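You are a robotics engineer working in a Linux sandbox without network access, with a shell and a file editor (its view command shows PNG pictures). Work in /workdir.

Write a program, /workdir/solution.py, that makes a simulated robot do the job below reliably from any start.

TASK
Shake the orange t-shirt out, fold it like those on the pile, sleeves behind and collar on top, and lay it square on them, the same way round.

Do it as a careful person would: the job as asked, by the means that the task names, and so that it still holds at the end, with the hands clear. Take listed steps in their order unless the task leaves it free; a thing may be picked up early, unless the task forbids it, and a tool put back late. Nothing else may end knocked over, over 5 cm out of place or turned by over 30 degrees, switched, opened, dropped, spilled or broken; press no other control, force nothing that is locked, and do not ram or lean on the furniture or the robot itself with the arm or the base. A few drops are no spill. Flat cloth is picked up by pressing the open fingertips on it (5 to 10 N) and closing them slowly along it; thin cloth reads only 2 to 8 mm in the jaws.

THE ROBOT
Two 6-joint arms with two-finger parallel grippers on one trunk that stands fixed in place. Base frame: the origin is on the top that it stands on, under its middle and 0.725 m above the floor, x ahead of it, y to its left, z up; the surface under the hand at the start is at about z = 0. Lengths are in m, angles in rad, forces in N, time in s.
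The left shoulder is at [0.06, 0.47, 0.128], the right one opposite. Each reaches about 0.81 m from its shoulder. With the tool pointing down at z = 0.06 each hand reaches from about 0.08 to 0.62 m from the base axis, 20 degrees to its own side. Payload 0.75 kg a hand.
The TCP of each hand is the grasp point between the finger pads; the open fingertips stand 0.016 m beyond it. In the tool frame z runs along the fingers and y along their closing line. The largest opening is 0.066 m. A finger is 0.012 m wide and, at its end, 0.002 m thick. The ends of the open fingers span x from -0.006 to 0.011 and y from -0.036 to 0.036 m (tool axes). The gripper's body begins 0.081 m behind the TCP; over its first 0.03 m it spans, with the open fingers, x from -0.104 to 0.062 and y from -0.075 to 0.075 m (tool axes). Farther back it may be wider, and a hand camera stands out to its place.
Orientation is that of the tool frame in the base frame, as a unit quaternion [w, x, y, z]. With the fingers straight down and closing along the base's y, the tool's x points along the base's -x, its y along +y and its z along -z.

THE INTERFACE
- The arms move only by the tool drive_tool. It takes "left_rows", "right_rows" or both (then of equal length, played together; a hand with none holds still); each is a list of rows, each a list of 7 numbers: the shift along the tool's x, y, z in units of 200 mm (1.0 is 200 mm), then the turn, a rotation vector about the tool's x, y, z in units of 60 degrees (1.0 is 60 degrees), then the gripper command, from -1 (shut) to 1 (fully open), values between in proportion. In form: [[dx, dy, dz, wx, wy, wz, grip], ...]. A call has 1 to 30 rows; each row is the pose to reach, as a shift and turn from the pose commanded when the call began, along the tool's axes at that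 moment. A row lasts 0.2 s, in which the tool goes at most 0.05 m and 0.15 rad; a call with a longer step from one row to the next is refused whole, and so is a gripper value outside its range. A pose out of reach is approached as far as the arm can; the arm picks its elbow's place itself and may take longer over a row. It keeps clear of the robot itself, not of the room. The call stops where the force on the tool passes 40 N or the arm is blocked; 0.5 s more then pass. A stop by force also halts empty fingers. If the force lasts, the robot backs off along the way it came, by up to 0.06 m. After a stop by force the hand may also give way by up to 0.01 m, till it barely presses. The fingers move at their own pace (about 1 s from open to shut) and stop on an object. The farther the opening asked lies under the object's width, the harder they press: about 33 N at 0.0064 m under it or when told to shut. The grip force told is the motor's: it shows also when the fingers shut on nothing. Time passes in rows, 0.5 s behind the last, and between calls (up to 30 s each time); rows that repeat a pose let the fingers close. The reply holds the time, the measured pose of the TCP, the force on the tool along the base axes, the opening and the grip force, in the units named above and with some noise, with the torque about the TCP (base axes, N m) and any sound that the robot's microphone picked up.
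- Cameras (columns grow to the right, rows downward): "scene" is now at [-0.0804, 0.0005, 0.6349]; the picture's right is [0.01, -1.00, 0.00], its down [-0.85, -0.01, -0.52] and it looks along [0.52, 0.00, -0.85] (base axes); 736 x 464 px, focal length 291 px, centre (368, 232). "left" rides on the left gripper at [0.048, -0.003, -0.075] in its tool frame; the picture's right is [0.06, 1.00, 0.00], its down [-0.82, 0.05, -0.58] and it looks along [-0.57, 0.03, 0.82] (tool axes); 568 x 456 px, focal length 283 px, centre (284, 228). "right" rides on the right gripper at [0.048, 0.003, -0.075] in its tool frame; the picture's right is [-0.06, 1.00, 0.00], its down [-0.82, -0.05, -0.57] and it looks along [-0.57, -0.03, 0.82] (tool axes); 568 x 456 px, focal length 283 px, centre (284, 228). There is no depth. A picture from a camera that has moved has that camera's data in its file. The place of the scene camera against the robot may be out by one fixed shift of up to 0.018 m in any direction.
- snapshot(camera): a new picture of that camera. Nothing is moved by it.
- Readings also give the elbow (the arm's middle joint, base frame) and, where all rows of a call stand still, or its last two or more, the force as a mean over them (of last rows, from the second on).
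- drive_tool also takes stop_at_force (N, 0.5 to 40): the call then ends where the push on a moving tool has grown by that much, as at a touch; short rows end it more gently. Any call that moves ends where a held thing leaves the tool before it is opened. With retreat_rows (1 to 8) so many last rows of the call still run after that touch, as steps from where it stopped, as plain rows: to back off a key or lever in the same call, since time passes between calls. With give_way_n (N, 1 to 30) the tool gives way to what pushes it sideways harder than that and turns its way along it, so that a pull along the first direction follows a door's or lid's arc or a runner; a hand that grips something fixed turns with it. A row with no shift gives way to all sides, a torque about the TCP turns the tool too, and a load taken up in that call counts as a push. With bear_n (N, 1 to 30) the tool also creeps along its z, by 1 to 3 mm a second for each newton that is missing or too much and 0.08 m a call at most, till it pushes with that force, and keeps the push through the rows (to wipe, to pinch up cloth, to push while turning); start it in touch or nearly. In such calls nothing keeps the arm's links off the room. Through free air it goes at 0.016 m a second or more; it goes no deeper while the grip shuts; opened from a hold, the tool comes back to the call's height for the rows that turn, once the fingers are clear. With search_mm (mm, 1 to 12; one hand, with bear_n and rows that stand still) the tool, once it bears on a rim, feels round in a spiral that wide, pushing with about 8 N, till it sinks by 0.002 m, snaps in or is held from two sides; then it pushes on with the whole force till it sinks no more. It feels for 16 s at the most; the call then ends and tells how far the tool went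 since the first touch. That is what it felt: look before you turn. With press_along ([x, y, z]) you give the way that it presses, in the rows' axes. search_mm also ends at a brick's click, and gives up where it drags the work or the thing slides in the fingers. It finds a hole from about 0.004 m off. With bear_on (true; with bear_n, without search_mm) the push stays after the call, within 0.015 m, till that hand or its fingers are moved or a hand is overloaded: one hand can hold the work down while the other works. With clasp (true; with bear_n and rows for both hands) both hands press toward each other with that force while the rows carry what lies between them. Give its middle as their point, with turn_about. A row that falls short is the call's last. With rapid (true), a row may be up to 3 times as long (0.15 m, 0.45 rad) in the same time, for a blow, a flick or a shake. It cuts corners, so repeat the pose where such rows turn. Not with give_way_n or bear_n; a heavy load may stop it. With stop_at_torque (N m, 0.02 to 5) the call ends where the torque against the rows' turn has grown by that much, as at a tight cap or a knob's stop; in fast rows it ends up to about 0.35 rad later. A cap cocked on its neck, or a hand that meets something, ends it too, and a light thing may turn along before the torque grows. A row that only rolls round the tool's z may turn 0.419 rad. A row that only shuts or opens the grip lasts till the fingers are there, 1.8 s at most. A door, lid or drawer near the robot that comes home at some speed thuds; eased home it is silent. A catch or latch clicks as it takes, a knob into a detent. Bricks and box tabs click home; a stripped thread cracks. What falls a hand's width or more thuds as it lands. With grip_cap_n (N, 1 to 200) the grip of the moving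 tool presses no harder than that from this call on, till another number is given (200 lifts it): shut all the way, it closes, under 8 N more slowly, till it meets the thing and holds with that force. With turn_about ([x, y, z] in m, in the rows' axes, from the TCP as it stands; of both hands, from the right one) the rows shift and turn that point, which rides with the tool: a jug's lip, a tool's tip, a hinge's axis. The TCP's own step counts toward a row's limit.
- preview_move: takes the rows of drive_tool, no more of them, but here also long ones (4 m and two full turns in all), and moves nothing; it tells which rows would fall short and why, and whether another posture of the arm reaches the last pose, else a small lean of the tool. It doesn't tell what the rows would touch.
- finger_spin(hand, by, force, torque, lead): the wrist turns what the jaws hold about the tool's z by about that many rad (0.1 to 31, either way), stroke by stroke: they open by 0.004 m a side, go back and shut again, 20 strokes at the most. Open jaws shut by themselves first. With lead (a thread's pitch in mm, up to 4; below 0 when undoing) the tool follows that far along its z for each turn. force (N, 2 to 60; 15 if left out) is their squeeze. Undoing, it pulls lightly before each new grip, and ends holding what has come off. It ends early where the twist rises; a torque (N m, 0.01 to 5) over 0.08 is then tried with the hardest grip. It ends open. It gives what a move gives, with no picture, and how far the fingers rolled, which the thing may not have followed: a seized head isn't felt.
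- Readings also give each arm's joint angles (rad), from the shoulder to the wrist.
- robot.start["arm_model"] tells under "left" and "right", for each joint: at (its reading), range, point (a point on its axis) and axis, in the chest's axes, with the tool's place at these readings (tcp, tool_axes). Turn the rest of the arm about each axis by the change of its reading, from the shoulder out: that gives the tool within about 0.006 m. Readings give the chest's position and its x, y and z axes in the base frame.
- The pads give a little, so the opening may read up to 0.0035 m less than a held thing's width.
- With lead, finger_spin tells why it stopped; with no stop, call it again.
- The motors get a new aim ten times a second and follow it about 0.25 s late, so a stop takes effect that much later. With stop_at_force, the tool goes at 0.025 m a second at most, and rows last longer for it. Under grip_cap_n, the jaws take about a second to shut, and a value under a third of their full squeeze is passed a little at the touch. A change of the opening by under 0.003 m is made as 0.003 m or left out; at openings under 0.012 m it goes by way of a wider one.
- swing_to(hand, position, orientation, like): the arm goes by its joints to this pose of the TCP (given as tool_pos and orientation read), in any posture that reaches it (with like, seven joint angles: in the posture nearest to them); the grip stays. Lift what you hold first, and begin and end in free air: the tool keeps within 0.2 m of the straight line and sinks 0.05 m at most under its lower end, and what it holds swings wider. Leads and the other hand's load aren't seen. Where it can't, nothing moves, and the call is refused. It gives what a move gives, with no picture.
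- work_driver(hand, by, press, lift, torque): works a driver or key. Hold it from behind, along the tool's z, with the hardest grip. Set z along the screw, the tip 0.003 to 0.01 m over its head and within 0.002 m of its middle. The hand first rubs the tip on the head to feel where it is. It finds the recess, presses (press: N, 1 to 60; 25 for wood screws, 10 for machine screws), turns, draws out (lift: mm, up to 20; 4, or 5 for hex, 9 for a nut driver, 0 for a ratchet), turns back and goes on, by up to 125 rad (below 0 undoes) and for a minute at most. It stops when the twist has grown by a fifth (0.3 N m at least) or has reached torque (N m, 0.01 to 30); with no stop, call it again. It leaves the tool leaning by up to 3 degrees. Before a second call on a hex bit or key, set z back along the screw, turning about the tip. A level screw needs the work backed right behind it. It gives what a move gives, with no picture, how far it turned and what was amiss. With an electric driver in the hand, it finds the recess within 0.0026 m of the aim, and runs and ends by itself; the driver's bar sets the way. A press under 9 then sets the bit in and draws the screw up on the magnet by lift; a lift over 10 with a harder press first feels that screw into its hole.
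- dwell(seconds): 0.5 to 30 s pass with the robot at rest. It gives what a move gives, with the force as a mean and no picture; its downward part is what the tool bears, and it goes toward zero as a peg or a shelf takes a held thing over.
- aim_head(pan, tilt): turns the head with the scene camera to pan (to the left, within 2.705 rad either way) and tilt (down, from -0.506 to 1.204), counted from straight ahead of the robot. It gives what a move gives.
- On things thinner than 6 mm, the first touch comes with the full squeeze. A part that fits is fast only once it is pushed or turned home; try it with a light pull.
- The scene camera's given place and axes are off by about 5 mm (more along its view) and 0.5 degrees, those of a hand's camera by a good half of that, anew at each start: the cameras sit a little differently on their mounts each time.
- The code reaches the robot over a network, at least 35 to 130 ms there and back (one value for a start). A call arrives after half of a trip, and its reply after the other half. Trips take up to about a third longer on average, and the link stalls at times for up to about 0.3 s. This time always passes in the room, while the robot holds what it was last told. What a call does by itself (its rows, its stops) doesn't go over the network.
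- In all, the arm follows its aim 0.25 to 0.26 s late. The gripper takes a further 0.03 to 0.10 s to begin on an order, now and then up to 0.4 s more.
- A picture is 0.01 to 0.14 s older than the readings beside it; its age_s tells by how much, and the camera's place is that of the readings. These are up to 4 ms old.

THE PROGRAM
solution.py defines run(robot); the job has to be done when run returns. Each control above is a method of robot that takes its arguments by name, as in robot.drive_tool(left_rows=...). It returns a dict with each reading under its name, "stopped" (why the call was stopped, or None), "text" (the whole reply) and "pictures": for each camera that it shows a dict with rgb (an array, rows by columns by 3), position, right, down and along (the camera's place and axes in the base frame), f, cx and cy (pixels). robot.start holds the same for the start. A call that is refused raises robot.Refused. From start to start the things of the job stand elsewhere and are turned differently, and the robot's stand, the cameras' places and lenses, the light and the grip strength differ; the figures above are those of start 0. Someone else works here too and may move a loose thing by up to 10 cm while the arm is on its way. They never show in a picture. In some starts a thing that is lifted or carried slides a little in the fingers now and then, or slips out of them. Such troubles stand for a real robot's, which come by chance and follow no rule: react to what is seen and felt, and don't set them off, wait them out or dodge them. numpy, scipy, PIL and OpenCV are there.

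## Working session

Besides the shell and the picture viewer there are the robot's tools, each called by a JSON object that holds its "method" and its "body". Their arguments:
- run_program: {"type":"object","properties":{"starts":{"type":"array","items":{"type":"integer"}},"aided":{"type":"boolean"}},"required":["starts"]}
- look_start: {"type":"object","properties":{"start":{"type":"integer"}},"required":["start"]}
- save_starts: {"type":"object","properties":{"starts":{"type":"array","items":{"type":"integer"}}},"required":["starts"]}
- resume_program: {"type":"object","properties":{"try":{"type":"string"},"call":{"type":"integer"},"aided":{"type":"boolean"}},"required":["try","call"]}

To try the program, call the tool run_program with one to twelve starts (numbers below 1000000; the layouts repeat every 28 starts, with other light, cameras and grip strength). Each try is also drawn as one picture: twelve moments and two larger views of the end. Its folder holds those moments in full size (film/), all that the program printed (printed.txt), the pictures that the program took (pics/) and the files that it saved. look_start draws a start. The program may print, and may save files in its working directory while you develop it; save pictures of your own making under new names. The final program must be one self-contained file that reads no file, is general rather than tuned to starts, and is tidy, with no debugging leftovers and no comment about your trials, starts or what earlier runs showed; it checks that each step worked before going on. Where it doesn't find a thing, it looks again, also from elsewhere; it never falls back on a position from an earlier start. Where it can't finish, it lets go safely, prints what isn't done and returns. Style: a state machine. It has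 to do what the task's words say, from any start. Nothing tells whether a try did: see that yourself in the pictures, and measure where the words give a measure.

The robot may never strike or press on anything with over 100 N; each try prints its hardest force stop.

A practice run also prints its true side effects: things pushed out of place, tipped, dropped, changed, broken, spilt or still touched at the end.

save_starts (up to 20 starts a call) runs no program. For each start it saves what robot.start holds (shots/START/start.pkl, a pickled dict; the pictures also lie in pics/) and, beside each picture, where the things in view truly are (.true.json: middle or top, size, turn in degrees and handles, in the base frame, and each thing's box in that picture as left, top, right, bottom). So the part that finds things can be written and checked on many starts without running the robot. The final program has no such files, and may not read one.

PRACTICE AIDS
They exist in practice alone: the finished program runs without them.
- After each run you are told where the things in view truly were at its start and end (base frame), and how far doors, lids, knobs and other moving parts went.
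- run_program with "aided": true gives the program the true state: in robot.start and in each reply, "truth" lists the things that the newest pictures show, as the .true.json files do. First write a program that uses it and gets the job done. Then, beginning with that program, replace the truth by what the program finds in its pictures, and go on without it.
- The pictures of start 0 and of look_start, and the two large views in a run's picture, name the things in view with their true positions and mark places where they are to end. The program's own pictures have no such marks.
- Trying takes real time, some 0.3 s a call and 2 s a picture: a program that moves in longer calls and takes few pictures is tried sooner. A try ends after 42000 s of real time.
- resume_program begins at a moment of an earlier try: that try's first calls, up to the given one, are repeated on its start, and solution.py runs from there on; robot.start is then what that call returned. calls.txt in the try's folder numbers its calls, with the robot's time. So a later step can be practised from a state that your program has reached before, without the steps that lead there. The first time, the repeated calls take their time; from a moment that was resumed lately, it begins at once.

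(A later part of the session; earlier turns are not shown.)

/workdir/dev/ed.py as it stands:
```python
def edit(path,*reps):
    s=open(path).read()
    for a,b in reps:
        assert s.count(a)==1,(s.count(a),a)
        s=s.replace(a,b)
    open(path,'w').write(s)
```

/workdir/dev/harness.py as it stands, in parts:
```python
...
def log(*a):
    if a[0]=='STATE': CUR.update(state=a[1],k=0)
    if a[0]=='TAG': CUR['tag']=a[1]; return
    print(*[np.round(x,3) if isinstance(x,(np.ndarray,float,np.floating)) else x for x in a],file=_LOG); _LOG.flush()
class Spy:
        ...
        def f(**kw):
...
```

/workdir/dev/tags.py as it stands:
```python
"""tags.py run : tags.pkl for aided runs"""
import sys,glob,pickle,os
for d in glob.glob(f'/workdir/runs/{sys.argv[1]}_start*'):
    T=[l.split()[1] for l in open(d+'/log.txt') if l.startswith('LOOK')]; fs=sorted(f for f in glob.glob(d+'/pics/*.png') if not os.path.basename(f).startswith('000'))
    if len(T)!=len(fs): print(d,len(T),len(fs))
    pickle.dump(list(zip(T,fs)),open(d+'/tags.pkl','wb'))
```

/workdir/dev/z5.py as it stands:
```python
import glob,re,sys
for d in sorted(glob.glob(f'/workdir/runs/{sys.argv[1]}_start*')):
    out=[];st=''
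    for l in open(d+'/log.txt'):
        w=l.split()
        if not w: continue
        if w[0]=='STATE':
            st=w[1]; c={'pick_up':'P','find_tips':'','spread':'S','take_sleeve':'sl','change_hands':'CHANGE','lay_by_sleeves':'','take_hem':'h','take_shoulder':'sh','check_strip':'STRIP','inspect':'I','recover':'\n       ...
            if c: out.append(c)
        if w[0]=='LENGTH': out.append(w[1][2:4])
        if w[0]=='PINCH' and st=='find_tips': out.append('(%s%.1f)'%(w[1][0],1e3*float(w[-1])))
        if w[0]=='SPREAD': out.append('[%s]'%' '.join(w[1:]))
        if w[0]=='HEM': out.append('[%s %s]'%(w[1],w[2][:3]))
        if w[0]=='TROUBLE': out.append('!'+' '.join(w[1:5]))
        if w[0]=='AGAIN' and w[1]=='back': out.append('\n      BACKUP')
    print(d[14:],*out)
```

```bash
cd /workdir/dev; sed -i "s/'take_sleeve':'sl'/'take_left_sleeve':'sl','take_right_sleeve':'MIRROR'/" z5.py; python3 tags.py 029; python3 z5.py 029; python3 judge.py 029; for s in 3 8 12 13 17 19 21 23 24 25 26 27; do echo "== $s"; grep -E "^(STRIP|ERRORS|THIN|PACKET|TROUBLE the (sides|shirt))" ../runs/029_start$s/log.txt | cut -c1-200; done
```

```text
029_start12 P 40 (r3.0) 56 (l4.0) S [0.0 0.573 0.957 0.787] sl h [0.978 203] sh STRIP !the shirt does not 
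      REC 25 (r3.0) 57 (l3.0) S [0.0 0.653 1.0 0.766] sl h [0.957 199] sh STRIP I
029_start13 P 38 (r3.0) 56 (l4.0) S [0.0 0.613 0.979 0.787] sl h [0.978 199] sh STRIP I
029_start17 P 42 (r3.0) 57 (l8.0) S [0.0 0.507 0.638 0.553] sl h [0.891 199] sh STRIP !the shirt does not 
      REC 27 (r3.0) 57 (l3.0) S [0.012 0.68 1.0 0.787] sl h [0.935 196] sh STRIP I 
      REC 25 (r4.0) 48 (l2.0) 53 (r4.0) 56 (l2.0) S [0.048 0.64 0.979 0.809] sl h [0.891 208] sh STRIP I
029_start19 P 38 (r4.0) 52 (l4.0) 57 (r3.0) S [0.323 0.707 1.0 0.787] h [0.891 202] sh STRIP I
029_start21 P 40 (r4.0) 57 (l4.0) S [0.0 0.64 0.979 0.809] sl h [1.0 202] sh STRIP !the shirt does not 
      REC 27 (r2.0) 58 (l4.0) S [0.0 0.467 0.83 0.596] sl h [0.543 181] !no corner of the 
      REC 58 (l4.0) S [0.0 0.693 0.809 0.787] sl h [0.5 218] !no corner of the 
      REC 49 (l3.0) 57 (r3.0) S [0.25 0.64 0.957 0.766] sl h [1.0 198] sh STRIP !the shirt does not 
      REC 28 (r3.0) 52 (l3.0) 46 (r3.0) 56 (l3.0) S [0.274 0.533 0.957 0.745] sl h [0.957 201] sh STRIP I
029_start23 P 35 (r4.0) 55 (l4.0) S [0.0 0.6 0.957 0.787] sl h [0.978 202] sh STRIP I
029_start24 P 41 (l4.0) 57 (r4.0) S [0.0 0.667 1.0 0.766] sl h [0.913 191] sh !no shoulder lies flat 
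      REC 49 (r3.0) 47 (l4.0) 56 (r4.0) S [0.011 0.613 1.0 0.766] sl h [0.848 195] sh 
      BACKUP 43 (l8.0) 48 (r4.0) 58 (l3.0) S [0.169 0.653 0.979 0.787] sl h [0.913 199] sh STRIP I
029_start25 P 40 (l3.0) 51 (r4.0) 47 (l4.0) 51 (r3.0) S [0.251 0.493 0.936 0.66] sl h [1.0 198] sh 
      BACKUP 44 (l2.0) 51 (r2.0) 55 (l4.0) S [0.207 0.587 0.957 0.809] sl h [0.935 196] sh STRIP I
029_start26 P 38 (l2.0) 50 (r3.0) 51 (l3.0) 54 (r3.0) S [0.335 0.84 1.0 0.894] h [1.0 199] sh 
      BACKUP 49 (l3.0) 43 (r3.0) 56 (l3.0) S [0.0 0.573 0.894 0.681] sl h [0.978 197] sh STRIP I
029_start27 P 42 (r3.0) 57 (l3.0) S [0.0 0.587 0.936 0.787] sl h [1.0 202] sh STRIP !forced 
      REC 27 (r4.0) 56 (l4.0) S [0.0 0.467 0.787 0.617] sl h [0.565 175] !no corner of the 
      REC 56 (l4.0) S [0.22 0.547 0.915 0.766] sl h [1.0 197] sh STRIP I
029_start3 P 41 (l2.0) 56 (r2.0) S [0.007 0.613 0.894 0.766] sl h [1.0 196] sh 
      BACKUP 42 (l3.0) 56 (r2.0) S [0.23 0.667 0.766 1.0] MIRROR h [1.0 197] sh 
      BACKUP 44 (l3.0) 49 (r3.0) 56 (l2.0) S [0.247 0.627 0.979 0.787] sl h [0.935 198] sh STRIP !the shirt does not 
      REC 32 (r3.0) 56 (l2.0) S [0.218 0.667 1.0 0.787] sl h [0.957 197] sh STRIP !the sides are not 
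      REC 32 (r4.0) 56 (l2.0) S [0.329 0.84 0.915 1.0] h [0.978 208] sh STRIP I
029_start8 P 34 (l4.0) 50 (r4.0) 43 (l3.0) 44 (r4.0) S [0.0 0.64 0.766 0.957] MIRROR h [1.0 204] sh 
      BACKUP 45 (l3.0) 57 (r3.0) S [0.0 0.587 1.0 0.787] sl h [1.0 195] sh !no shoulder lies flat 
      REC 58 (r4.0) S [0.0 0.747 0.957 0.766] sl h [1.0 187] sh 
      BACKUP 47 (l4.0) 53 (r3.0) 45 (l3.0) 44 (r3.0) S [0.221 0.627 0.979 0.809] sl h [0.957 200] sh STRIP I
3 pile [ 0.483 -0.129] 44.9 0.194 0.218 box [[-91, 112], [-103, 122]] neck 25 flaws 0.0197 0.0141 fill 0.913 crease 4.7
8 pile [ 0.481 -0.134] 44.7 0.191 0.216 box [[-91, 107], [-111, 114]] neck 20 flaws 0.0159 0.0115 fill 0.900 crease 4.6
12 pile [ 0.509 -0.095] 45.2 0.189 0.213 box [[-92, 93], [-103, 117]] neck -1 flaws 0.0091 0.0045 fill 0.888 crease 1.6
13 pile [ 0.483 -0.061] 44.6 0.193 0.219 box [[-99, 95], [-104, 118]] neck -10 flaws 0.0114 0.0076 fill 0.922 crease 2.2
17 pile [ 0.484 -0.126] 45.1 0.195 0.217 box [[-86, 112], [-108, 115]] neck 6 flaws 0.0143 0.0070 fill 0.887 crease 1.0
19 pile [ 0.482 -0.06 ] 44.7 0.192 0.218 box [[-106, 86], [-113, 114]] neck -12 flaws 0.0104 0.0020 fill 0.874 crease 0.8
21 pile [ 0.484 -0.057] 45.1 0.194 0.219 box [[-101, 98], [-109, 119]] neck 0 flaws 0.0066 0.0061 fill 0.912 crease 1.3
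23 pile [ 0.485 -0.13 ] 44.6 0.197 0.219 box [[-97, 104], [-104, 121]] neck -6 flaws 0.0113 0.0102 fill 0.922 crease 2.4
24 pile [ 0.483 -0.061] 45.2 0.195 0.218 box [[-105, 90], [-107, 117]] neck 12 flaws 0.0096 0.0192 fill 0.888 crease 5.0
25 pile [ 0.484 -0.058] 44.9 0.195 0.219 box [[-106, 99], [-105, 117]] neck 13 flaws 0.0105 0.0166 fill 0.904 crease 1.2
26 pile [ 0.485 -0.132] 44.9 0.195 0.219 box [[-94, 108], [-101, 121]] neck 8 flaws 0.0145 0.0075 fill 0.914 crease 0.8
27 pile [ 0.481 -0.129] 44.7 0.193 0.217 box [[-101, 99], [-112, 118]] neck 1 flaws 0.0047 0.0072 fill 0.912 crease 1.6
== 3
STRIP [ 0.232 -0.003] 65.374 [0.167 0.167 0.168 0.168 0.169 0.169 0.167 0.167 0.167] 0.435 0.002 neck 0.002 creases 0.32
ERRORS [6.697 2.288] [ 5.815 -3.013]
PACKET [ 0.004  0.017 -0.001 -0.014] neck 0.028 flaws 0.023 0.017 fill 0.875 0
PACKET [-0.018 -0.004 -0.002 -0.014] neck 0.015 flaws 0.018 0.026 fill 0.891 0
TROUBLE the shirt does not lie neatly on the pile
STRIP [ 0.234 -0.01 ] 65.922 [0.172 0.172 0.172 0.169 0.169 0.169 0.166 0.16  0.156] 0.432 0.009 neck -0.02 creases 1.0
ERRORS [15.68   4.638] [ 5.065 -3.553]
TROUBLE the sides are not folded neatly
STRIP [ 0.235 -0.003] 66.265 [0.165 0.167 0.168 0.167 0.168 0.169 0.169 0.168 0.168] 0.437 0.006 neck -0.008 creases 0.28
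ERRORS [8.439 4.955] [ 6.747 -2.948]
PACKET [ 0.006  0.015  0.008 -0.011] neck 0.02 flaws 0.016 0.01 fill 0.914 0
PACKET [0.006 0.015 0.012 0.007] neck 0.025 flaws 0.02 0.014 fill 0.913 0
== 8
STRIP [ 0.226 -0.006] 61.007 [0.165 0.162 0.163 0.163 0.164 0.165 0.166 0.166 0.164] 0.43 0.004 neck -0.003 creases 0.16
ERRORS [ 3.69 -8.48] [1.263 3.61 ]
PACKET [ 0.005  0.01   0.    -0.006] neck 0.016 flaws 0.013 0.008 fill 0.904 0
PACKET [0.005 0.012 0.003 0.001] neck 0.02 flaws 0.016 0.011 fill 0.9 0
== 12
STRIP [ 0.227 -0.001] 64.992 [0.169 0.172 0.173 0.174 0.173 0.173 0.178 0.18  0.181] 0.428 0.01 neck -0.0 creases 0.08
ERRORS [ 7.198 -0.182] [-0.767 -3.75 ]
PACKET [-0.021  0.018  0.004 -0.008] neck -0.004 flaws 0.021 0.039 fill 0.872 0
TROUBLE the shirt does not lie neatly on the pile
STRIP [ 0.23  -0.003] 64.114 [0.168 0.171 0.171 0.167 0.167 0.169 0.169 0.169 0.167] 0.431 0.002 neck -0.001 creases 0.0
ERRORS [ 5.356 -4.446] [ 0.259 -2.643]
PACKET [ 0.003 -0.006  0.005 -0.001] neck -0.007 flaws 0.006 0.008 fill 0.93 0
PACKET [ 0.003 -0.002  0.009  0.004] neck -0.001 flaws 0.009 0.005 fill 0.888 0
== 13
STRIP [ 0.236 -0.005] 62.064 [0.172 0.17  0.167 0.167 0.168 0.17  0.172 0.174 0.175] 0.426 0.012 neck -0.015 creases 0.08
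ERRORS [-6.358  1.779] [ 7.902 12.533]
PACKET [-0.001 -0.003  0.003  0.002] neck -0.019 flaws 0.015 0.017 fill 0.908 0
PACKET [-0.002 -0.002  0.011  0.002] neck -0.01 flaws 0.011 0.008 fill 0.922 0
== 17
STRIP [0.231 0.003] 64.534 [0.167 0.17  0.171 0.17  0.168 0.167 0.167 0.168 0.167] 0.435 0.004 neck -0.0 creases 0.12
ERRORS [11.599  7.543] [-0.987  0.625]
PACKET [ 0.01   0.031 -0.005 -0.019] neck 0.021 flaws 0.031 0.02 fill 0.871 0
TROUBLE the shirt does not lie neatly on the pile
STRIP [0.232 0.006] 65.336 [0.168 0.172 0.172 0.172 0.171 0.173 0.173 0.171 0.169] 0.434 0.002 neck -0.008 creases 0.32
ERRORS [10.868  7.221] [-0.548  0.914]
PACKET [ 0.002  0.004 -0.004 -0.016] neck -0.001 flaws 0.016 0.004 fill 0.912 0
PACKET [ 0.003  0.008  0.001 -0.002] neck 0.002 flaws 0.008 0.006 fill 0.893 0
STRIP [0.236 0.   ] 65.043 [0.17  0.17  0.17  0.169 0.17  0.169 0.168 0.169 0.171] 0.431 0.004 neck -0.01 creases 0.44
ERRORS [11.3   10.768] [0.147 2.637]
PACKET [ 0.012  0.014  0.004 -0.015] neck 0.001 flaws 0.015 0.013 fill 0.915 0
PACKET [0.011 0.014 0.006 0.   ] neck 0.006 flaws 0.014 0.007 fill 0.887 0
== 19
STRIP [ 0.228 -0.004] 60.867 [0.162 0.159 0.159 0.16  0.161 0.163 0.164 0.167 0.173] 0.43 0.011 neck 0.003 creases 0.16
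ERRORS [-2.944 -3.726] [-1.514  6.173]
PACKET [-0.008 -0.017  0.002 -0.002] neck -0.01 flaws 0.017 0.009 fill 0.891 0
PACKET [-0.009 -0.01   0.002 -0.001] neck -0.012 flaws 0.01 0.002 fill 0.874 0
== 21
STRIP [ 0.223 -0.002] 62.611 [0.176 0.176 0.179 0.177 0.181 0.182 0.181 0.181 0.178] 0.434 0.005 neck -0.007 creases 0.8
ERRORS [4.2   0.963] [-1.965 11.427]
PACKET [-0.027  0.006  0.007 -0.003] neck -0.004 flaws 0.027 0.033 fill 0.896 0
TROUBLE the shirt does not lie neatly on the pile
STRIP [ 0.225 -0.002] 63.719 [0.163 0.164 0.165 0.163 0.164 0.165 0.164 0.165 0.164] 0.434 0.008 neck -0.005 creases 0.72
ERRORS [ 2.92  -1.927] [-0.718  9.949]
PACKET [-0.019 -0.011 -0.001 -0.002] neck -0.027 flaws 0.021 0.012 fill 0.848 0
PACKET [-0.009  0.009 -0.001  0.   ] neck -0.01 flaws 0.009 0.018 fill 0.835 0
TROUBLE the shirt does not lie neatly on the pile
STRIP [ 0.231 -0.002] 61.414 [0.167 0.164 0.163 0.161 0.158 0.16  0.163 0.167 0.17 ] 0.431 0.008 neck -0.003 creases 0.68
ERRORS [-1.065  3.242] [ 3.078 11.384]
PACKET [-0.004  0.001  0.007  0.001] neck 0.0 flaws 0.007 0.006 fill 0.917 0
PACKET [-0.005  0.001  0.007  0.003] neck 0.0 flaws 0.007 0.006 fill 0.912 0
== 23
STRIP [ 0.231 -0.002] 61.656 [0.167 0.163 0.165 0.165 0.165 0.168 0.169 0.167 0.168] 0.431 0.008 neck -0.008 creases 0.48
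ERRORS [ 1.184 -0.721] [-0.287  7.032]
PACKET [0.002 0.003 0.008 0.001] neck -0.011 flaws 0.009 0.013 fill 0.936 0
PACKET [0.002 0.006 0.011 0.006] neck -0.006 flaws 0.011 0.01 fill 0.922 0
== 24
STRIP [ 0.222 -0.004] 62.204 [0.167 0.165 0.164 0.166 0.166 0.166 0.166 0.167 0.166] 0.435 0.004 neck -0.002 creases 0.16
ERRORS [  0.614 -15.779] [0.156 2.941]
PACKET [-0.009 -0.01   0.003 -0.004] neck 0.005 flaws 0.01 0.015 fill 0.898 0
PACKET [-0.007 -0.007  0.008  0.002] neck 0.012 flaws 0.01 0.019 fill 0.888 0
== 25
STRIP [ 0.233 -0.001] 64.33 [0.168 0.168 0.167 0.165 0.166 0.169 0.168 0.165 0.165] 0.438 0.006 neck 0.005 creases 0.12
ERRORS [ 3.678 -9.139] [-2.431  3.854]
PACKET [-0.008 -0.004  0.002 -0.002] neck 0.005 flaws 0.008 0.011 fill 0.92 0
PACKET [-0.008  0.002  0.01   0.001] neck 0.013 flaws 0.011 0.017 fill 0.904 0
== 26
STRIP [ 0.223 -0.002] 61.605 [0.167 0.17  0.17  0.167 0.169 0.168 0.17  0.17  0.171] 0.439 0.003 neck -0.002 creases 0.12
ERRORS [8.678 2.704] [-2.22  1.67]
PACKET [ 0.003  0.007  0.006 -0.015] neck 0.001 flaws 0.015 0.004 fill 0.911 0
PACKET [0.003 0.011 0.015 0.005] neck 0.008 flaws 0.015 0.007 fill 0.914 0
== 27
STRIP [ 0.22  -0.004] 60.523 [0.163 0.164 0.163 0.166 0.166 0.167 0.165 0.167 0.173] 0.431 0.006 neck 0.007 creases 0.08
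ERRORS [ 3.723 -0.354] [-3.269  3.602]
PACKET [-0.007 -0.01  -0.002 -0.006] neck -0.011 flaws 0.01 0.003 fill 0.906 0
STRIP [ 0.223 -0.01 ] 62.242 [0.164 0.163 0.164 0.166 0.167 0.17  0.171 0.168 0.168] 0.432 0.005 neck -0.01 creases 1.96
ERRORS [ 4.391 -5.761] [-5.121  1.358]
PACKET [-0.005  0.003  0.    -0.005] neck -0.002 flaws 0.005 0.007 fill 0.915 0
PACKET [-0.005  0.003  0.002  0.004] neck 0.001 flaws 0.005 0.007 fill 0.912 0
```

View /workdir/dev/o.png

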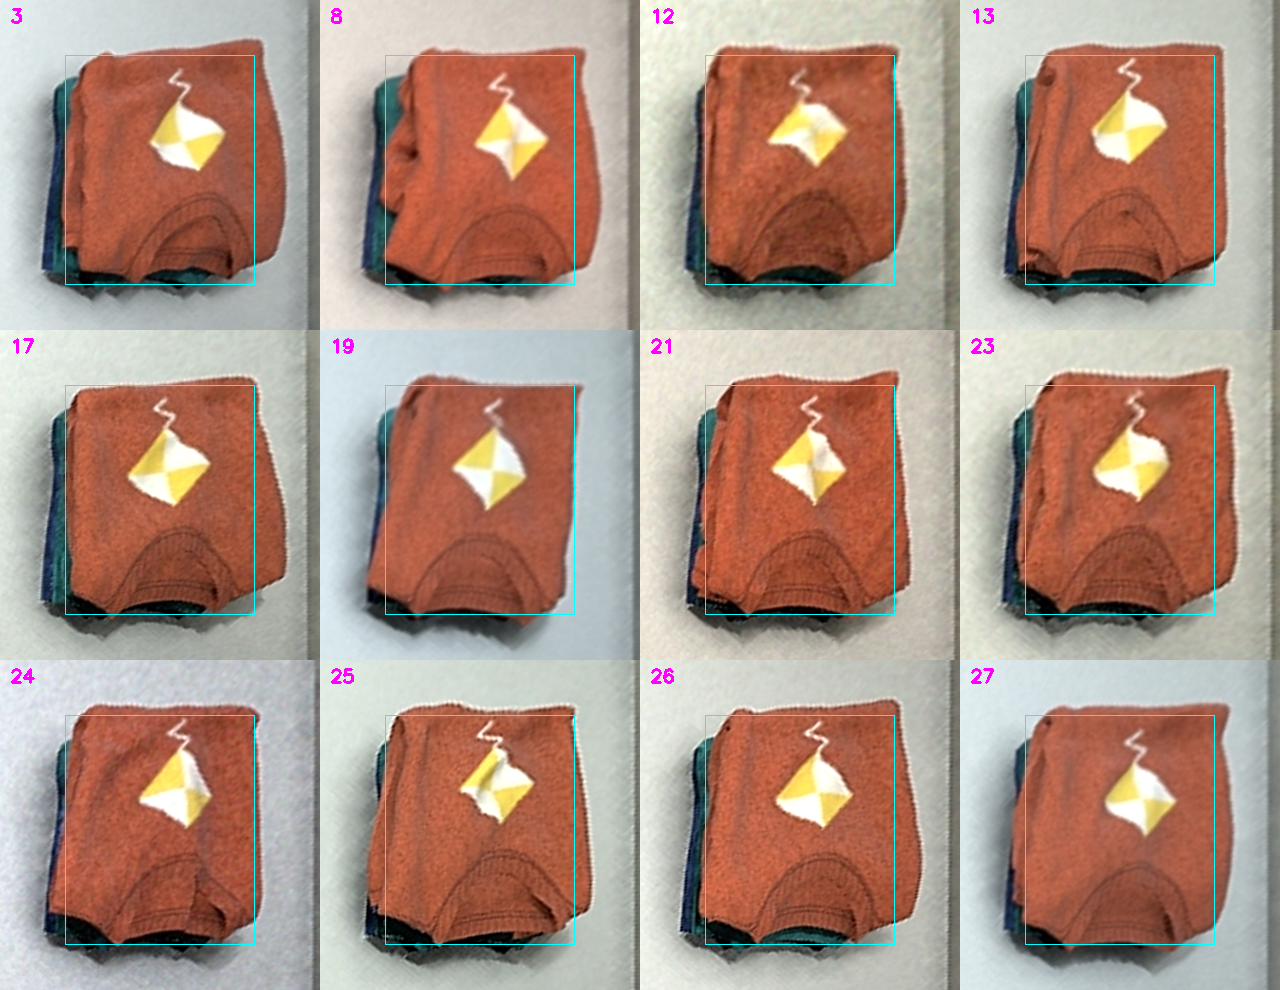

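```bash
cd /workdir/dev; awk '/STATE gauge/{f=1} f' ../runs/029_start8/log.txt | cut -c1-220 | grep -v "^LOOK\|snap"; cat > w5.py <<'E'
import re,glob,sys,numpy as np,math
num=lambda l:[float(x) for x in re.findall(r'-?\d+\.\d*(?:e[-+]\d+)?',l)]
A=np.array([[math.sin(.79),-math.cos(.79)],[math.cos(.79),math.sin(.79)]])
rows=[]
for run in sys.argv[1].split(','):
  for d in sorted(glob.glob(f'/workdir/runs/{run}_start*')):
    st='';D=None
    for l in open(d+'/log.txt'):
        w=l.split()
        if not w: continue
        if w[0]=='STATE': st=w[1]
        if w[0]=='STRIP': v=num(l); D=dict(id=d[14:].replace('_start',':'),sn=num(l.split('neck')[1])[0]*1e3,w=np.median(v[3:12])*1e3,G=[],S=[],P=[],AT=[],run=run)
        if w[0]=='SIGHT' and st=='gauge': v=num(l); D['G'].append([*(A@v[:2]),v[2],*v[3:6]])
        if w[0]=='SIGHT' and st=='take_strip': D['S'].append(num(l))
        if w[0]=='ERRORS': D['E']=num(l)
        if w[0]=='HOLDS': D['H']=num(l)
        if w[0]=='PINCH' and st=='take_strip': D['P'].append(num(l))
        if w[0]=='AT': D['AT'].append(num(l))
        if w[0]=='PACKET' and D and 'K' not in D:
            D['K']=np.array(num(l)[:5])*1e3; D['fill']=num(l)[7]
            if run=='028': D['K'][[0,1,4]]-=2; D['K'][[2,3]]-=5
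            rows.append(D)
X={};Y={}
def put(T,k,v): T.setdefault(k,[]).append(v)
for D in rows:
    G=np.array(D['G']); K=D['K']; P=np.array(D['P'][-2:])*1e3; AT=np.array(D['AT'][:4])*1e3; S=np.array(D['S'])
    put(Y,'middle',(K[0]+K[1])/2); put(Y,'neck',K[4]); put(Y,'skew',K[4]-(K[0]+K[1])/2); put(Y,'width',K[1]-K[0]); put(Y,'near',K[2]); put(Y,'far',K[3]); put(Y,'fill',D['fill']*1e3)
    L,R=G[0::2].mean(0),G[1::2].mean(0)
    for k,v in dict(gLt=L[0],gRt=R[0],gt=(L[0]+R[0])/2,gLs=L[1],gRs=R[1],gds=L[1]-R[1],gLz=L[2],gRz=R[2],gdz=L[2]-R[2],pdz=P[0,5]-P[1,5],pLz=P[0,5],pRz=P[1,5],sdz=S[0,2]-S[1,2],eLt=D['E'][0],eRt=D['E'][2],eLs=D['E'][1],eRs=D['E'][3],eds=D['E'][1]-D['E'][3],sn=D['sn'],w=D['w'],
        atdz=AT[0,2]-AT[0,5],atdz1=AT[1,2]-AT[1,5],att=(AT[:2,0]+AT[:2,3]).mean()/2+(2 if D['run']=='028' else 4),atds=(AT[:2,1]-AT[:2,4]).mean(),atspan=AT[0,3]-AT[0,0]-(D['H'][2]-D['H'][0]),hds=D['H'][1]-D['H'][3],ht=(D['H'][0]+D['H'][2])/2,inset=D['w']-(D['H'][2]-D['H'][0]),
        gspan=R[0]-L[0],grip=P[0,6]+P[1,6]).items(): put(X,k,v)
if __name__=='__main__':
  print(len(rows))
  for y,v in Y.items():
    v=np.array(v); c={k:np.corrcoef(x,v)[0,1] for k,x in X.items()}
    print('%-6s mean %.1f sd %.1f'%(y,v.mean(),v.std()),' '.join('%s %.2f(%.2f)'%(k,c[k],np.polyfit(X[k],v,1)[0]) for k in sorted(c,key=lambda k:-abs(c[k]))[:7]))
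  print({k:(round(np.mean(x),1),round(np.std(x),1)) for k,x in X.items()})
E
python3 w5.py 028,029
```

```text
STATE gauge
  #249 t=493.0 (6570s) n=8 rapid | l [0.398, -0.119, 0.172] F[-6.3, 16.5, -3.9] w0.056 | r [0.474, -0.203, 0.185] F[-10.9, -7.9, -4.7] w0.0566 
  #250 t=494.2 (6570s) n=3 | l [0.444, -0.076, 0.121] F[10.5, -15.0, -0.2] w0.056 | r [0.516, -0.162, 0.145] F[-9.2, -7.6, -2.4] w0.0566 
SIGHT [-17.335  -2.125  15.953] [-0.34   0.724  1.831] 634 0.972
SIGHT [ -5.451 -11.466  10.457] [ 4.024 -0.367  0.256] 736 0.823
  #253 t=495.8 (6572s) n=4 | l [0.5, -0.019, 0.097] F[8.1, -8.8, -0.1] w0.056 | r [0.57, -0.108, 0.111] F[4.2, 3.0, 1.3] w0.0566 
SIGHT [-2.477 -6.116  1.256] [-2.273 -1.254  2.7  ] 356 1.0
SIGHT [ 3.834 -2.538  1.332] [-0.723 -0.115  0.271] 265 1.0
GAUGE [-10.677 -13.821] [  4.321 -11.938] [ 2.608 -6.062] [4.5   0.942]
STATE take_strip
  #256 t=497.6 (6573s) n=5 rapid | l [0.17, 0.026, 0.133] F[0.1, -9.6, -1.0] w0.056 | r [0.267, -0.028, 0.132] F[2.7, 7.1, -1.6] w0.0566 
  #257 t=498.6 (6574s) n=2 | l [0.172, 0.027, 0.103] F[-0.4, -0.8, 4.0] w0.056 | r [0.267, -0.029, 0.104] F[2.4, 3.7, 2.5] w0.0566 
SIGHT [-0.883 -9.206  0.54 ] [2.328 0.722 0.997] 717 0.835
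SIGHT [ 2.855  2.545 -1.029] [ 2.533 -0.95   0.821] 1037 0.991
ERRORS [ 3.69 -8.48] [1.263 3.61 ]
  #260 t=499.7 (6575s) n=1 rapid | l [0.18, 0.032, 0.083] F[-0.7, -1.7, 3.8] w0.056 | r [0.26, -0.028, 0.087] F[0.7, 0.7, 3.2] w0.0566 
  #261 t=500.6 (6577s) n=2 | l [0.181, 0.031, 0.025] F[-0.4, -1.6, 3.6] w0.056 | r [0.26, -0.028, 0.029] F[0.7, 0.5, 3.8] w0.0566 
  #262 t=509.0 (6664s) n=9 bear_n | l [0.189, 0.03, 0.02] F[-0.5, 3.9, 9.7] w0.0061 | r [0.257, -0.026, 0.018] F[1.7, 0.8, 8.9] w0.0074 
PINCH left [0.184 0.03  0.024] [0.189 0.03  0.02 ] 0.006
PINCH right [ 0.26  -0.026  0.028] [ 0.257 -0.026  0.018] 0.007
HOLDS [-35.84   2.18] [38.491 -0.895]
  #263 t=511.0 (6681s) n=7 | l [0.178, 0.033, 0.287] F[1.0, 0.5, -4.8] w0.0052 | r [0.253, -0.029, 0.298] F[-5.2, -12.1, -8.2] w0.007 
STATE drape
  #265 t=513.4 (6699s) n=8 | l [0.332, -0.183, 0.278] F[-3.4, 14.5, -2.7] w0.0051 | r [0.398, -0.261, 0.301] F[-4.5, -1.6, -6.3] w0.007 
  #266 t=514.4 (6706s) n=2 | l [0.341, -0.182, 0.257] F[-6.7, 18.0, -4.7] w0.0051 | r [0.408, -0.258, 0.276] F[-0.4, 2.9, 3.5] w0.007 
AT [-0.045 -0.137  0.25 ] [ 0.042 -0.136  0.26 ] 0.092
  #268 t=515.9 (6718s) n=4 | l [0.394, -0.134, 0.196] F[-7.9, 16.4, -4.6] w0.0051 | r [0.46, -0.212, 0.197] F[-11.3, -7.1, -4.0] w0.007 
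AT [-0.045 -0.064  0.185] [ 0.046 -0.068  0.181] 0.092
  #269 t=517.4 (6731s) n=4 | l [0.456, -0.075, 0.116] F[7.7, -11.1, 0.4] w0.0051 | r [0.52, -0.153, 0.126] F[-14.0, -11.2, -2.9] w0.007 
AT [-0.045  0.02   0.104] [0.047 0.018 0.11 ] 0.092
  #270 t=518.6 (6742s) n=3 | l [0.503, -0.025, 0.08] F[1.7, -2.0, 4.2] w0.0051 | r [0.565, -0.105, 0.073] F[-14.5, -11.3, -0.6] w0.0072 
AT [-0.047  0.087  0.069] [0.045 0.087 0.058] 0.092
PACKET [ 0.005  0.01   0.    -0.006] neck 0.016 flaws 0.013 0.008 fill 0.904 0
  #272 t=523.4 (6776s) n=12 rapid | l [0.198, 0.398, 0.238] F[1.6, -2.7, 4.7] w0.0302 | r [0.197, -0.395, 0.242] F[1.7, 3.1, 3.4] w0.0302 
STATE inspect
PACKET [0.005 0.012 0.003 0.001] neck 0.02 flaws 0.016 0.011 fill 0.9 0
36
middle mean -1.3 sd 9.7 atdz1 0.60(0.84) gdz -0.60(-1.57) atspan -0.58(-1.70) gspan 0.57(1.21) gLz -0.57(-1.60) atdz -0.48(-1.93) eRt 0.48(1.12)
neck   mean -2.9 sd 17.5 gspan 0.54(2.05) gds 0.48(0.98) atspan -0.48(-2.53) eRt 0.48(2.01) gdz -0.47(-2.22) gLz -0.43(-2.18) gRs -0.42(-1.24)
skew   mean -1.7 sd 12.0 sn 0.48(0.88) gds 0.32(0.45) gspan 0.32(0.84) eRs -0.31(-0.73) eRt 0.31(0.89) gRs -0.30(-0.61) inset -0.25(-1.11)
width  mean 9.0 sd 11.4 w 0.49(1.51) eLt 0.41(0.95) eds 0.34(0.35) eLs 0.31(0.40) ht -0.25(-2.29) gRz -0.24(-2.47) sdz -0.23(-0.55)
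near   mean 2.6 sd 3.6 atdz 0.33(0.49) grip 0.32(0.94) gspan 0.27(0.21) eRt 0.27(0.23) atds -0.24(-0.84) sdz -0.23(-0.17) hds 0.21(0.41)
far    mean -7.2 sd 6.1 gLz 0.80(1.41) gdz 0.80(1.32) hds 0.69(2.24) eLt -0.64(-0.80) gds -0.59(-0.42) atdz1 -0.50(-0.44) eds -0.48(-0.27)
fill   mean 892.6 sd 27.0 atspan -0.35(-2.87) gRs -0.33(-1.49) gds 0.31(0.98) gdz -0.30(-2.20) gRz 0.26(6.31) pRz -0.26(-2.94) atdz1 0.25(0.98)
{'gLt': (np.float64(-2.4), np.float64(2.8)), 'gRt': (np.float64(4.8), np.float64(4.8)), 'gt': (np.float64(1.2), np.float64(3.2)), 'gLs': (np.float64(-4.5), np.float64(5.4)), 'gRs': (np.float64(-1.5), np.float64(5.9)), 'gds': (np.float64(-3.0), np.float64(8.6)), 'gLz': (np.float64(6.6), np.float64(3.5)), 'gRz': (np.float64(5.2), np.float64(1.1)), 'gdz': (np.float64(1.4), np.float64(3.7)), 'pdz': (np.float64(1.1), np.float64(2.4)), 'pLz': (np.float64(21.6), np.float64(1.7)), 'pRz': (np.float64(20.5), np.float64(2.4)), 'sdz': (np.float64(-5.6), np.float64(4.9)), 'eLt': (np.float64(4.9), np.float64(4.9)), 'eRt': (np.float64(1.3), np.float64(4.1)), 'eLs': (np.float64(0.3), np.float64(8.9)), 'eRs': (np.float64(3.9), np.float64(5.1)), 'eds': (np.float64(-3.6), np.float64(11.1)), 'sn': (np.float64(-3.4), np.float64(6.5)), 'w': (np.float64(168.1), np.float64(3.7)), 'atdz': (np.float64(-7.0), np.float64(2.4)), 'atdz1': (np.float64(1.1), np.float64(6.9)), 'att': (np.float64(3.1), np.float64(1.2)), 'atds': (np.float64(2.0), np.float64(1.0)), 'atspan': (np.float64(13.4), np.float64(3.3)), 'hds': (np.float64(-0.1), np.float64(1.9)), 'ht': (np.float64(0.6), np.float64(1.2)), 'inset': (np.float64(87.0), np.float64(2.7)), 'gspan': (np.float64(7.2), np.float64(4.6)), 'grip': (np.float64(13.8), np.float64(1.2))}
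```

```bash
cd /workdir/dev; python3 - <<'E'
from ed import edit
edit('w5.py',("        if w[0]=='STRIP':","        if w[0]=='PILE': pile=num(l)\n        if w[0]=='STRIP':"),("run=run)","run=run,pile=pile)"),
("gspan=R[0]-L[0],","gspan=R[0]-L[0],py=D['pile'][1]*1e3,atdz2=AT[2,2]-AT[2,5],atdz3=AT[3,2]-AT[3,5],att2=(AT[2:,0]+AT[2:,3]).mean()/2,"))
E
cat > w6.py <<'E'
import sys; sys.argv=['', sys.argv[1]]
from w5 import *
py=np.array(X['py']); B=np.column_stack([np.ones(len(py)),py]); res=lambda v:np.array(v)-B@np.linalg.lstsq(B,np.array(v,float),rcond=None)[0]
for y,v in Y.items():
    v=np.array(v); r=res(v); c={k:np.corrcoef(res(x),r)[0,1] for k,x in X.items() if k!='py'}
    print('%-6s at-131 %.1f at-60 %.1f sd %.1f'%(y,*np.polyval(np.polyfit(py,v,1),[-131,-60]),r.std()),' '.join('%s %.2f(%.2f)'%(k,c[k],np.polyfit(res(X[k]),r,1)[0]) for k in sorted(c,key=lambda k:-abs(c[k]))[:7]))
for k,x in X.items(): print(k,np.polyval(np.polyfit(py,x,1),[-131,-60]).round(1),res(x).std().round(1),end=' | ')
E
python3 w6.py 028,029
```

```text
middle at-131 4.9 at-60 -9.4 sd 7.1 inset -0.44(-1.16) atspan -0.39(-0.97) eRt 0.36(0.66) gspan 0.36(0.64) pdz -0.30(-0.93) gLz -0.29(-0.73) att 0.26(1.66)
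neck   at-131 5.2 at-60 -13.6 sd 15.2 sn 0.39(0.92) inset -0.39(-2.20) gspan 0.38(1.46) eRt 0.38(1.47) atdz3 -0.32(-1.26) atspan -0.32(-1.65) atdz1 -0.31(-1.29)
skew   at-131 0.3 at-60 -4.2 sd 11.8 sn 0.47(0.85) atdz1 -0.42(-1.38) atdz2 0.32(0.73) atdz3 -0.30(-0.91) gds 0.28(0.49) gspan 0.27(0.81) eRt 0.27(0.81)
width  at-131 9.1 at-60 8.9 sd 11.4 eLt 0.50(1.44) w 0.49(1.52) eds 0.37(0.43) atdz1 0.37(1.17) eLs 0.33(0.43) gRz -0.27(-3.14) ht -0.25(-2.36)
near   at-131 2.5 at-60 2.7 sd 3.6 atdz 0.39(0.72) atdz3 -0.33(-0.31) grip 0.33(0.98) gspan 0.32(0.30) eRt 0.29(0.27) atds -0.24(-0.91) sdz -0.23(-0.18)
far    at-131 -10.7 at-60 -2.6 sd 4.8 gLz 0.69(1.18) hds 0.66(1.80) gdz 0.66(1.17) eLt -0.44(-0.54) atdz3 0.44(0.55) ht 0.42(1.67) att2 0.34(2.58)
fill   at-131 901.5 at-60 880.9 sd 25.3 att 0.32(7.18) eLt -0.22(-1.42) atspan -0.22(-1.93) eLs -0.18(-0.54) sdz 0.17(0.90) gRs -0.16(-0.85) pRz -0.14(-1.66)
gLt [-2.8 -1.9] 2.8 | gRt [6.5 2.4] 4.4 | gt [1.9 0.2] 3.1 | gLs [-2.5 -7. ] 5.0 | gRs [-4.6  2.6] 4.9 | gds [ 2.1 -9.6] 6.6 | gLz [4.7 9.1] 2.8 | gRz [5.7 4.6] 1.0 | gdz [-1.   4.5] 2.7 | pdz [1.6 0.3] 2.3 | pLz [21.3 22. ] 1.6 | pRz [19.7 21.6] 2.2 | sdz [-4.4 -7.2] 4.7 | eLt [7.6 1.3] 4.0 | eRt [ 2.6 -0.5] 3.9 | eLs [ 2.7 -2.9] 8.6 | eRs [1.8 6.7] 4.5 | eds [ 1.  -9.6] 10.0 | sn [-2.6 -4.5] 6.5 | w [168.3 167.7] 3.7 | atdz [-8.3 -5.3] 2.0 | atdz1 [ 6.7 -6.1] 3.6 | att [2.8 3.5] 1.1 | atds [2.3 1.6] 1.0 | atspan [11.9 15.3] 2.9 | hds [-0.6  0.6] 1.8 | ht [0.4 0.9] 1.2 | inset [86.7 87.3] 2.7 | gspan [9.3 4.3] 3.9 | py [-131.  -60.] 0.0 | atdz2 [-9.2  4.6] 5.1 | atdz3 [ 9.3 10.6] 3.8 | att2 [-0.3 -0.9] 0.6 | grip [14.  13.5] 1.2 | 
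```

```bash
cd /workdir/dev; cat > w7.py <<'E'
import sys; sys.argv=['', sys.argv[1]]
from w5 import *
X={k:np.array(v,float) for k,v in X.items()}; Y={k:np.array(v) for k,v in Y.items()}
G=np.array([D['G'] for D in rows]); X['gdz1']=G[:,0,2]-G[:,1,2]; X['gdz2']=G[:,2,2]-G[:,3,2]; X['gt1']=(G[:,0,0]+G[:,1,0])/2; X['gt2']=(G[:,2,0]+G[:,3,0])/2
X['tdz']=X['gdz']+X['atdz']; Y['place']=(2*Y['middle']+Y['neck']-X['sn'])/3
def fit(y,*ks):
    B=np.column_stack([np.ones(len(rows))]+[X[k] for k in ks]); c=np.linalg.lstsq(B,Y[y],rcond=None)[0]; H=B@np.linalg.pinv(B); r=(Y[y]-B@c)/(1-np.diag(H))
    print(y,'loo %.1f'%np.sqrt((r**2).mean()),' '.join('%s %.2f'%x for x in zip(('1',)+ks,c)))
for y in('place','middle'):
    for ks in[(),('py',),('tdz',),('gdz',),('gdz1',),('gdz2',),('atdz',),('atdz1',),('gt',),('gt1',),('gt2',),('tdz','py'),('tdz','gt'),('tdz','gt','py'),('tdz','gspan'),('gspan','py'),('tdz','pdz'),('gdz','atdz','gRt'),('gds',),('gds','tdz'),('eRt','py'),('eRt','tdz'),('atspan','py')]: fit(y,*ks)
for D,g,p in zip(rows,G,Y['place']): print(D['id'],'%.0f'%(D['pile'][1]*1e3),'place %3.0f'%p,'Lz',g[0::2,2].round(),'Rz',g[1::2,2].round(),'Lt',g[0::2,0].round(),'Rt',g[1::2,0].round(),'atdz',[round(1e3*(a[2]-a[5])) for a in D['AT'][:4]])
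E
python3 w7.py 028,029
```

```text
place loo 11.5 1 -0.69
place loo 9.1 1 -22.14 py -0.21
place loo 9.0 1 -8.59 tdz -1.41
place loo 9.2 1 1.86 gdz -1.87
place loo 9.4 1 2.81 gdz1 -1.03
place loo 10.9 1 -2.33 gdz2 -2.39
place loo 11.1 1 -13.04 atdz -1.77
place loo 10.4 1 -1.57 atdz1 0.77
place loo 11.6 1 -1.50 gt 0.68
place loo 11.6 1 1.23 gt1 0.82
place loo 11.8 1 -0.45 gt2 -0.05
place loo 9.0 1 -16.86 tdz -0.83 py -0.12
place loo 9.7 1 -8.64 tdz -1.39 gt 0.14
place loo 9.6 1 -16.82 tdz -0.82 gt 0.09 py -0.11
place loo 8.1 1 -13.98 tdz -1.10 gspan 0.99
place loo 8.7 1 -22.26 gspan 0.84 py -0.15
place loo 8.9 1 -8.41 tdz -1.56 pdz -0.98
place loo 9.1 1 -1.92 gdz -1.78 atdz 0.03 gRt 0.82
place loo 10.1 1 1.40 gds 0.71
place loo 9.4 1 -6.41 gds 0.22 tdz -1.14
place loo 8.7 1 -19.63 eRt 0.84 py -0.18
place loo 8.6 1 -8.41 eRt 0.85 tdz -1.18
place loo 8.3 1 2.07 atspan -1.33 py -0.15
middle loo 10.0 1 -1.28
middle loo 7.5 1 -21.48 py -0.20
middle loo 7.7 1 -8.47 tdz -1.28
middle loo 8.2 1 0.86 gdz -1.57
middle loo 8.2 1 1.79 gdz1 -0.90
middle loo 9.9 1 -2.32 gdz2 -1.53
middle loo 9.2 1 -14.75 atdz -1.93
middle loo 8.3 1 -2.24 atdz1 0.84
middle loo 10.0 1 -2.22 gt 0.80
middle loo 9.7 1 0.89 gt1 0.92
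middle loo 10.4 1 -1.37 gt2 0.02
middle loo 7.5 1 -17.21 tdz -0.67 py -0.12
middle loo 8.1 1 -8.57 tdz -1.23 gt 0.32
middle loo 7.9 1 -17.08 tdz -0.64 gt 0.26 py -0.12
middle loo 6.9 1 -12.97 tdz -1.03 gspan 0.83
middle loo 7.2 1 -21.57 gspan 0.64 py -0.16
middle loo 7.3 1 -8.24 tdz -1.47 pdz -1.20
middle loo 7.7 1 -6.04 gdz -1.38 atdz -0.50 gRt 0.67
middle loo 9.2 1 0.31 gds 0.53
middle loo 8.0 1 -8.70 gds -0.02 tdz -1.31
middle loo 7.2 1 -19.50 eRt 0.66 py -0.17
middle loo 7.4 1 -8.32 eRt 0.69 tdz -1.10
middle loo 7.1 1 -3.90 atspan -0.97 py -0.16
028:12 -94 place  12 Lz [13. -1.] Rz [12. -1.] Lt [-24.   1.] Rt [-7. -1.] atdz [-1, -10, 16, -1]
028:12 -94 place  -9 Lz [14. -1.] Rz [12.  0.] Lt [-23.   0.] Rt [-6. -1.] atdz [-1, -9, 13, -4]
028:13 -60 place  -6 Lz [19. -4.] Rz [ 6. -2.] Lt [-9.  8.] Rt [8. 5.] atdz [-4, -8, 4, 11]
028:14 -132 place  -9 Lz [10. -1.] Rz [11.  1.] Lt [-6.  7.] Rt [ 9. 10.] atdz [-10, 12, -12, 11]
028:14 -132 place   5 Lz [11. -1.] Rz [10.  1.] Lt [-6.  4.] Rt [11. 10.] atdz [-8, 5, -9, 14]
028:15 -131 place  10 Lz [18.  2.] Rz [10. -0.] Lt [-9.  9.] Rt [20. 17.] atdz [-10, 8, -4, 11]
028:15 -131 place  15 Lz [18.  2.] Rz [11.  1.] Lt [-10.   8.] Rt [17. 15.] atdz [-9, 4, -4, 7]
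028:16 -128 place  15 Lz [ 6. -2.] Rz [9. 1.] Lt [-12.   2.] Rt [10.  6.] atdz [-8, 9, -7, 10]
028:17 -128 place   3 Lz [ 3. -3.] Rz [11.  2.] Lt [-3.  0.] Rt [7. 5.] atdz [-8, 8, -10, 9]
028:18 -129 place   4 Lz [-2.  0.] Rz [ 9. -3.] Lt [-3. -9.] Rt [6. 9.] atdz [-4, 9, -11, 11]
028:19 -60 place -25 Lz [18.  3.] Rz [8. 1.] Lt [-8. 10.] Rt [-0.  3.] atdz [-6, -4, 6, 14]
028:19 -60 place  -9 Lz [18.  2.] Rz [9. 0.] Lt [-9.  7.] Rt [-1.  3.] atdz [-5, -5, 7, 13]
028:19 -60 place  -5 Lz [18.  2.] Rz [9. 1.] Lt [-8.  7.] Rt [-1.  3.] atdz [-6, -6, 7, 11]
028:20 -130 place -15 Lz [14.  1.] Rz [11.  0.] Lt [-10.   6.] Rt [-1.  2.] atdz [-5, 7, -7, 12]
028:21 -57 place -18 Lz [18.  1.] Rz [8. 1.] Lt [-9.  5.] Rt [4. 4.] atdz [-7, -7, 3, 13]
028:21 -57 place -18 Lz [19.  2.] Rz [8. 1.] Lt [-10.   5.] Rt [4. 5.] atdz [-6, -6, 5, 10]
028:22 -133 place   0 Lz [15.  1.] Rz [9. 1.] Lt [-8.  6.] Rt [13.  8.] atdz [-8, 6, -9, 10]
029:12 -95 place  -2 Lz [13. -1.] Rz [ 8. -1.] Lt [-10.  -1.] Rt [-3.  0.] atdz [-7, 11, -11, 13]
029:12 -95 place  -3 Lz [12. -1.] Rz [ 7. -1.] Lt [-11.   0.] Rt [-3.  0.] atdz [-5, 2, -8, 10]
029:13 -61 place  -3 Lz [19. -3.] Rz [9. 1.] Lt [-11.   3.] Rt [5. 5.] atdz [-7, -4, 4, 10]
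029:17 -127 place  21 Lz [ 3. -2.] Rz [10.  1.] Lt [-4.  1.] Rt [5. 4.] atdz [-10, 11, -17, 8]
029:17 -127 place   4 Lz [3. 0.] Rz [10.  0.] Lt [-5. -3.] Rt [6. 6.] atdz [-11, 4, -13, 7]
029:17 -127 place  12 Lz [ 4. -2.] Rz [10.  1.] Lt [-4.  1.] Rt [5. 4.] atdz [-9, 6, -13, 7]
029:19 -60 place -13 Lz [17.  2.] Rz [9. 1.] Lt [-7.  6.] Rt [-1.  2.] atdz [-5, -6, 4, 15]
029:21 -57 place  -6 Lz [18.  1.] Rz [8. 2.] Lt [-10.   7.] Rt [4. 3.] atdz [-5, -5, 2, 7]
029:21 -57 place -17 Lz [18.  1.] Rz [8. 2.] Lt [-10.   7.] Rt [4. 3.] atdz [-7, -5, 1, 13]
029:21 -57 place   0 Lz [18.  1.] Rz [8. 2.] Lt [-10.   6.] Rt [4. 3.] atdz [-6, -6, 3, 7]
029:23 -131 place   1 Lz [17.  2.] Rz [13.  2.] Lt [-11.   5.] Rt [12.  9.] atdz [-9, 9, -12, 14]
029:24 -61 place  -4 Lz [15.  1.] Rz [10.  3.] Lt [-8.  8.] Rt [2. 8.] atdz [-5, -10, 4, 13]
029:25 -59 place  -4 Lz [17.  1.] Rz [6. 1.] Lt [-8. 10.] Rt [6. 7.] atdz [-5, -7, 5, 13]
029:26 -131 place   4 Lz [13.  0.] Rz [12.  1.] Lt [-9.  4.] Rt [7. 7.] atdz [-8, 8, -11, 4]
029:27 -129 place -12 Lz [14.  1.] Rz [13.  1.] Lt [-9.  8.] Rt [-3.  2.] atdz [-10, 4, -8, 11]
029:27 -129 place   2 Lz [15.  1.] Rz [13.  0.] Lt [-9.  7.] Rt [-3.  2.] atdz [-8, 4, -10, 11]
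029:3 -129 place  16 Lz [ 5. -2.] Rz [12.  2.] Lt [-9.  3.] Rt [5. 7.] atdz [-10, 3, -7, 11]
029:3 -129 place  16 Lz [ 3. -2.] Rz [11.  2.] Lt [-8.  2.] Rt [7. 7.] atdz [-8, 5, -11, 8]
029:8 -134 place  11 Lz [16.  1.] Rz [10.  1.] Lt [-11.   3.] Rt [4. 5.] atdz [-10, 4, -6, 11]
```

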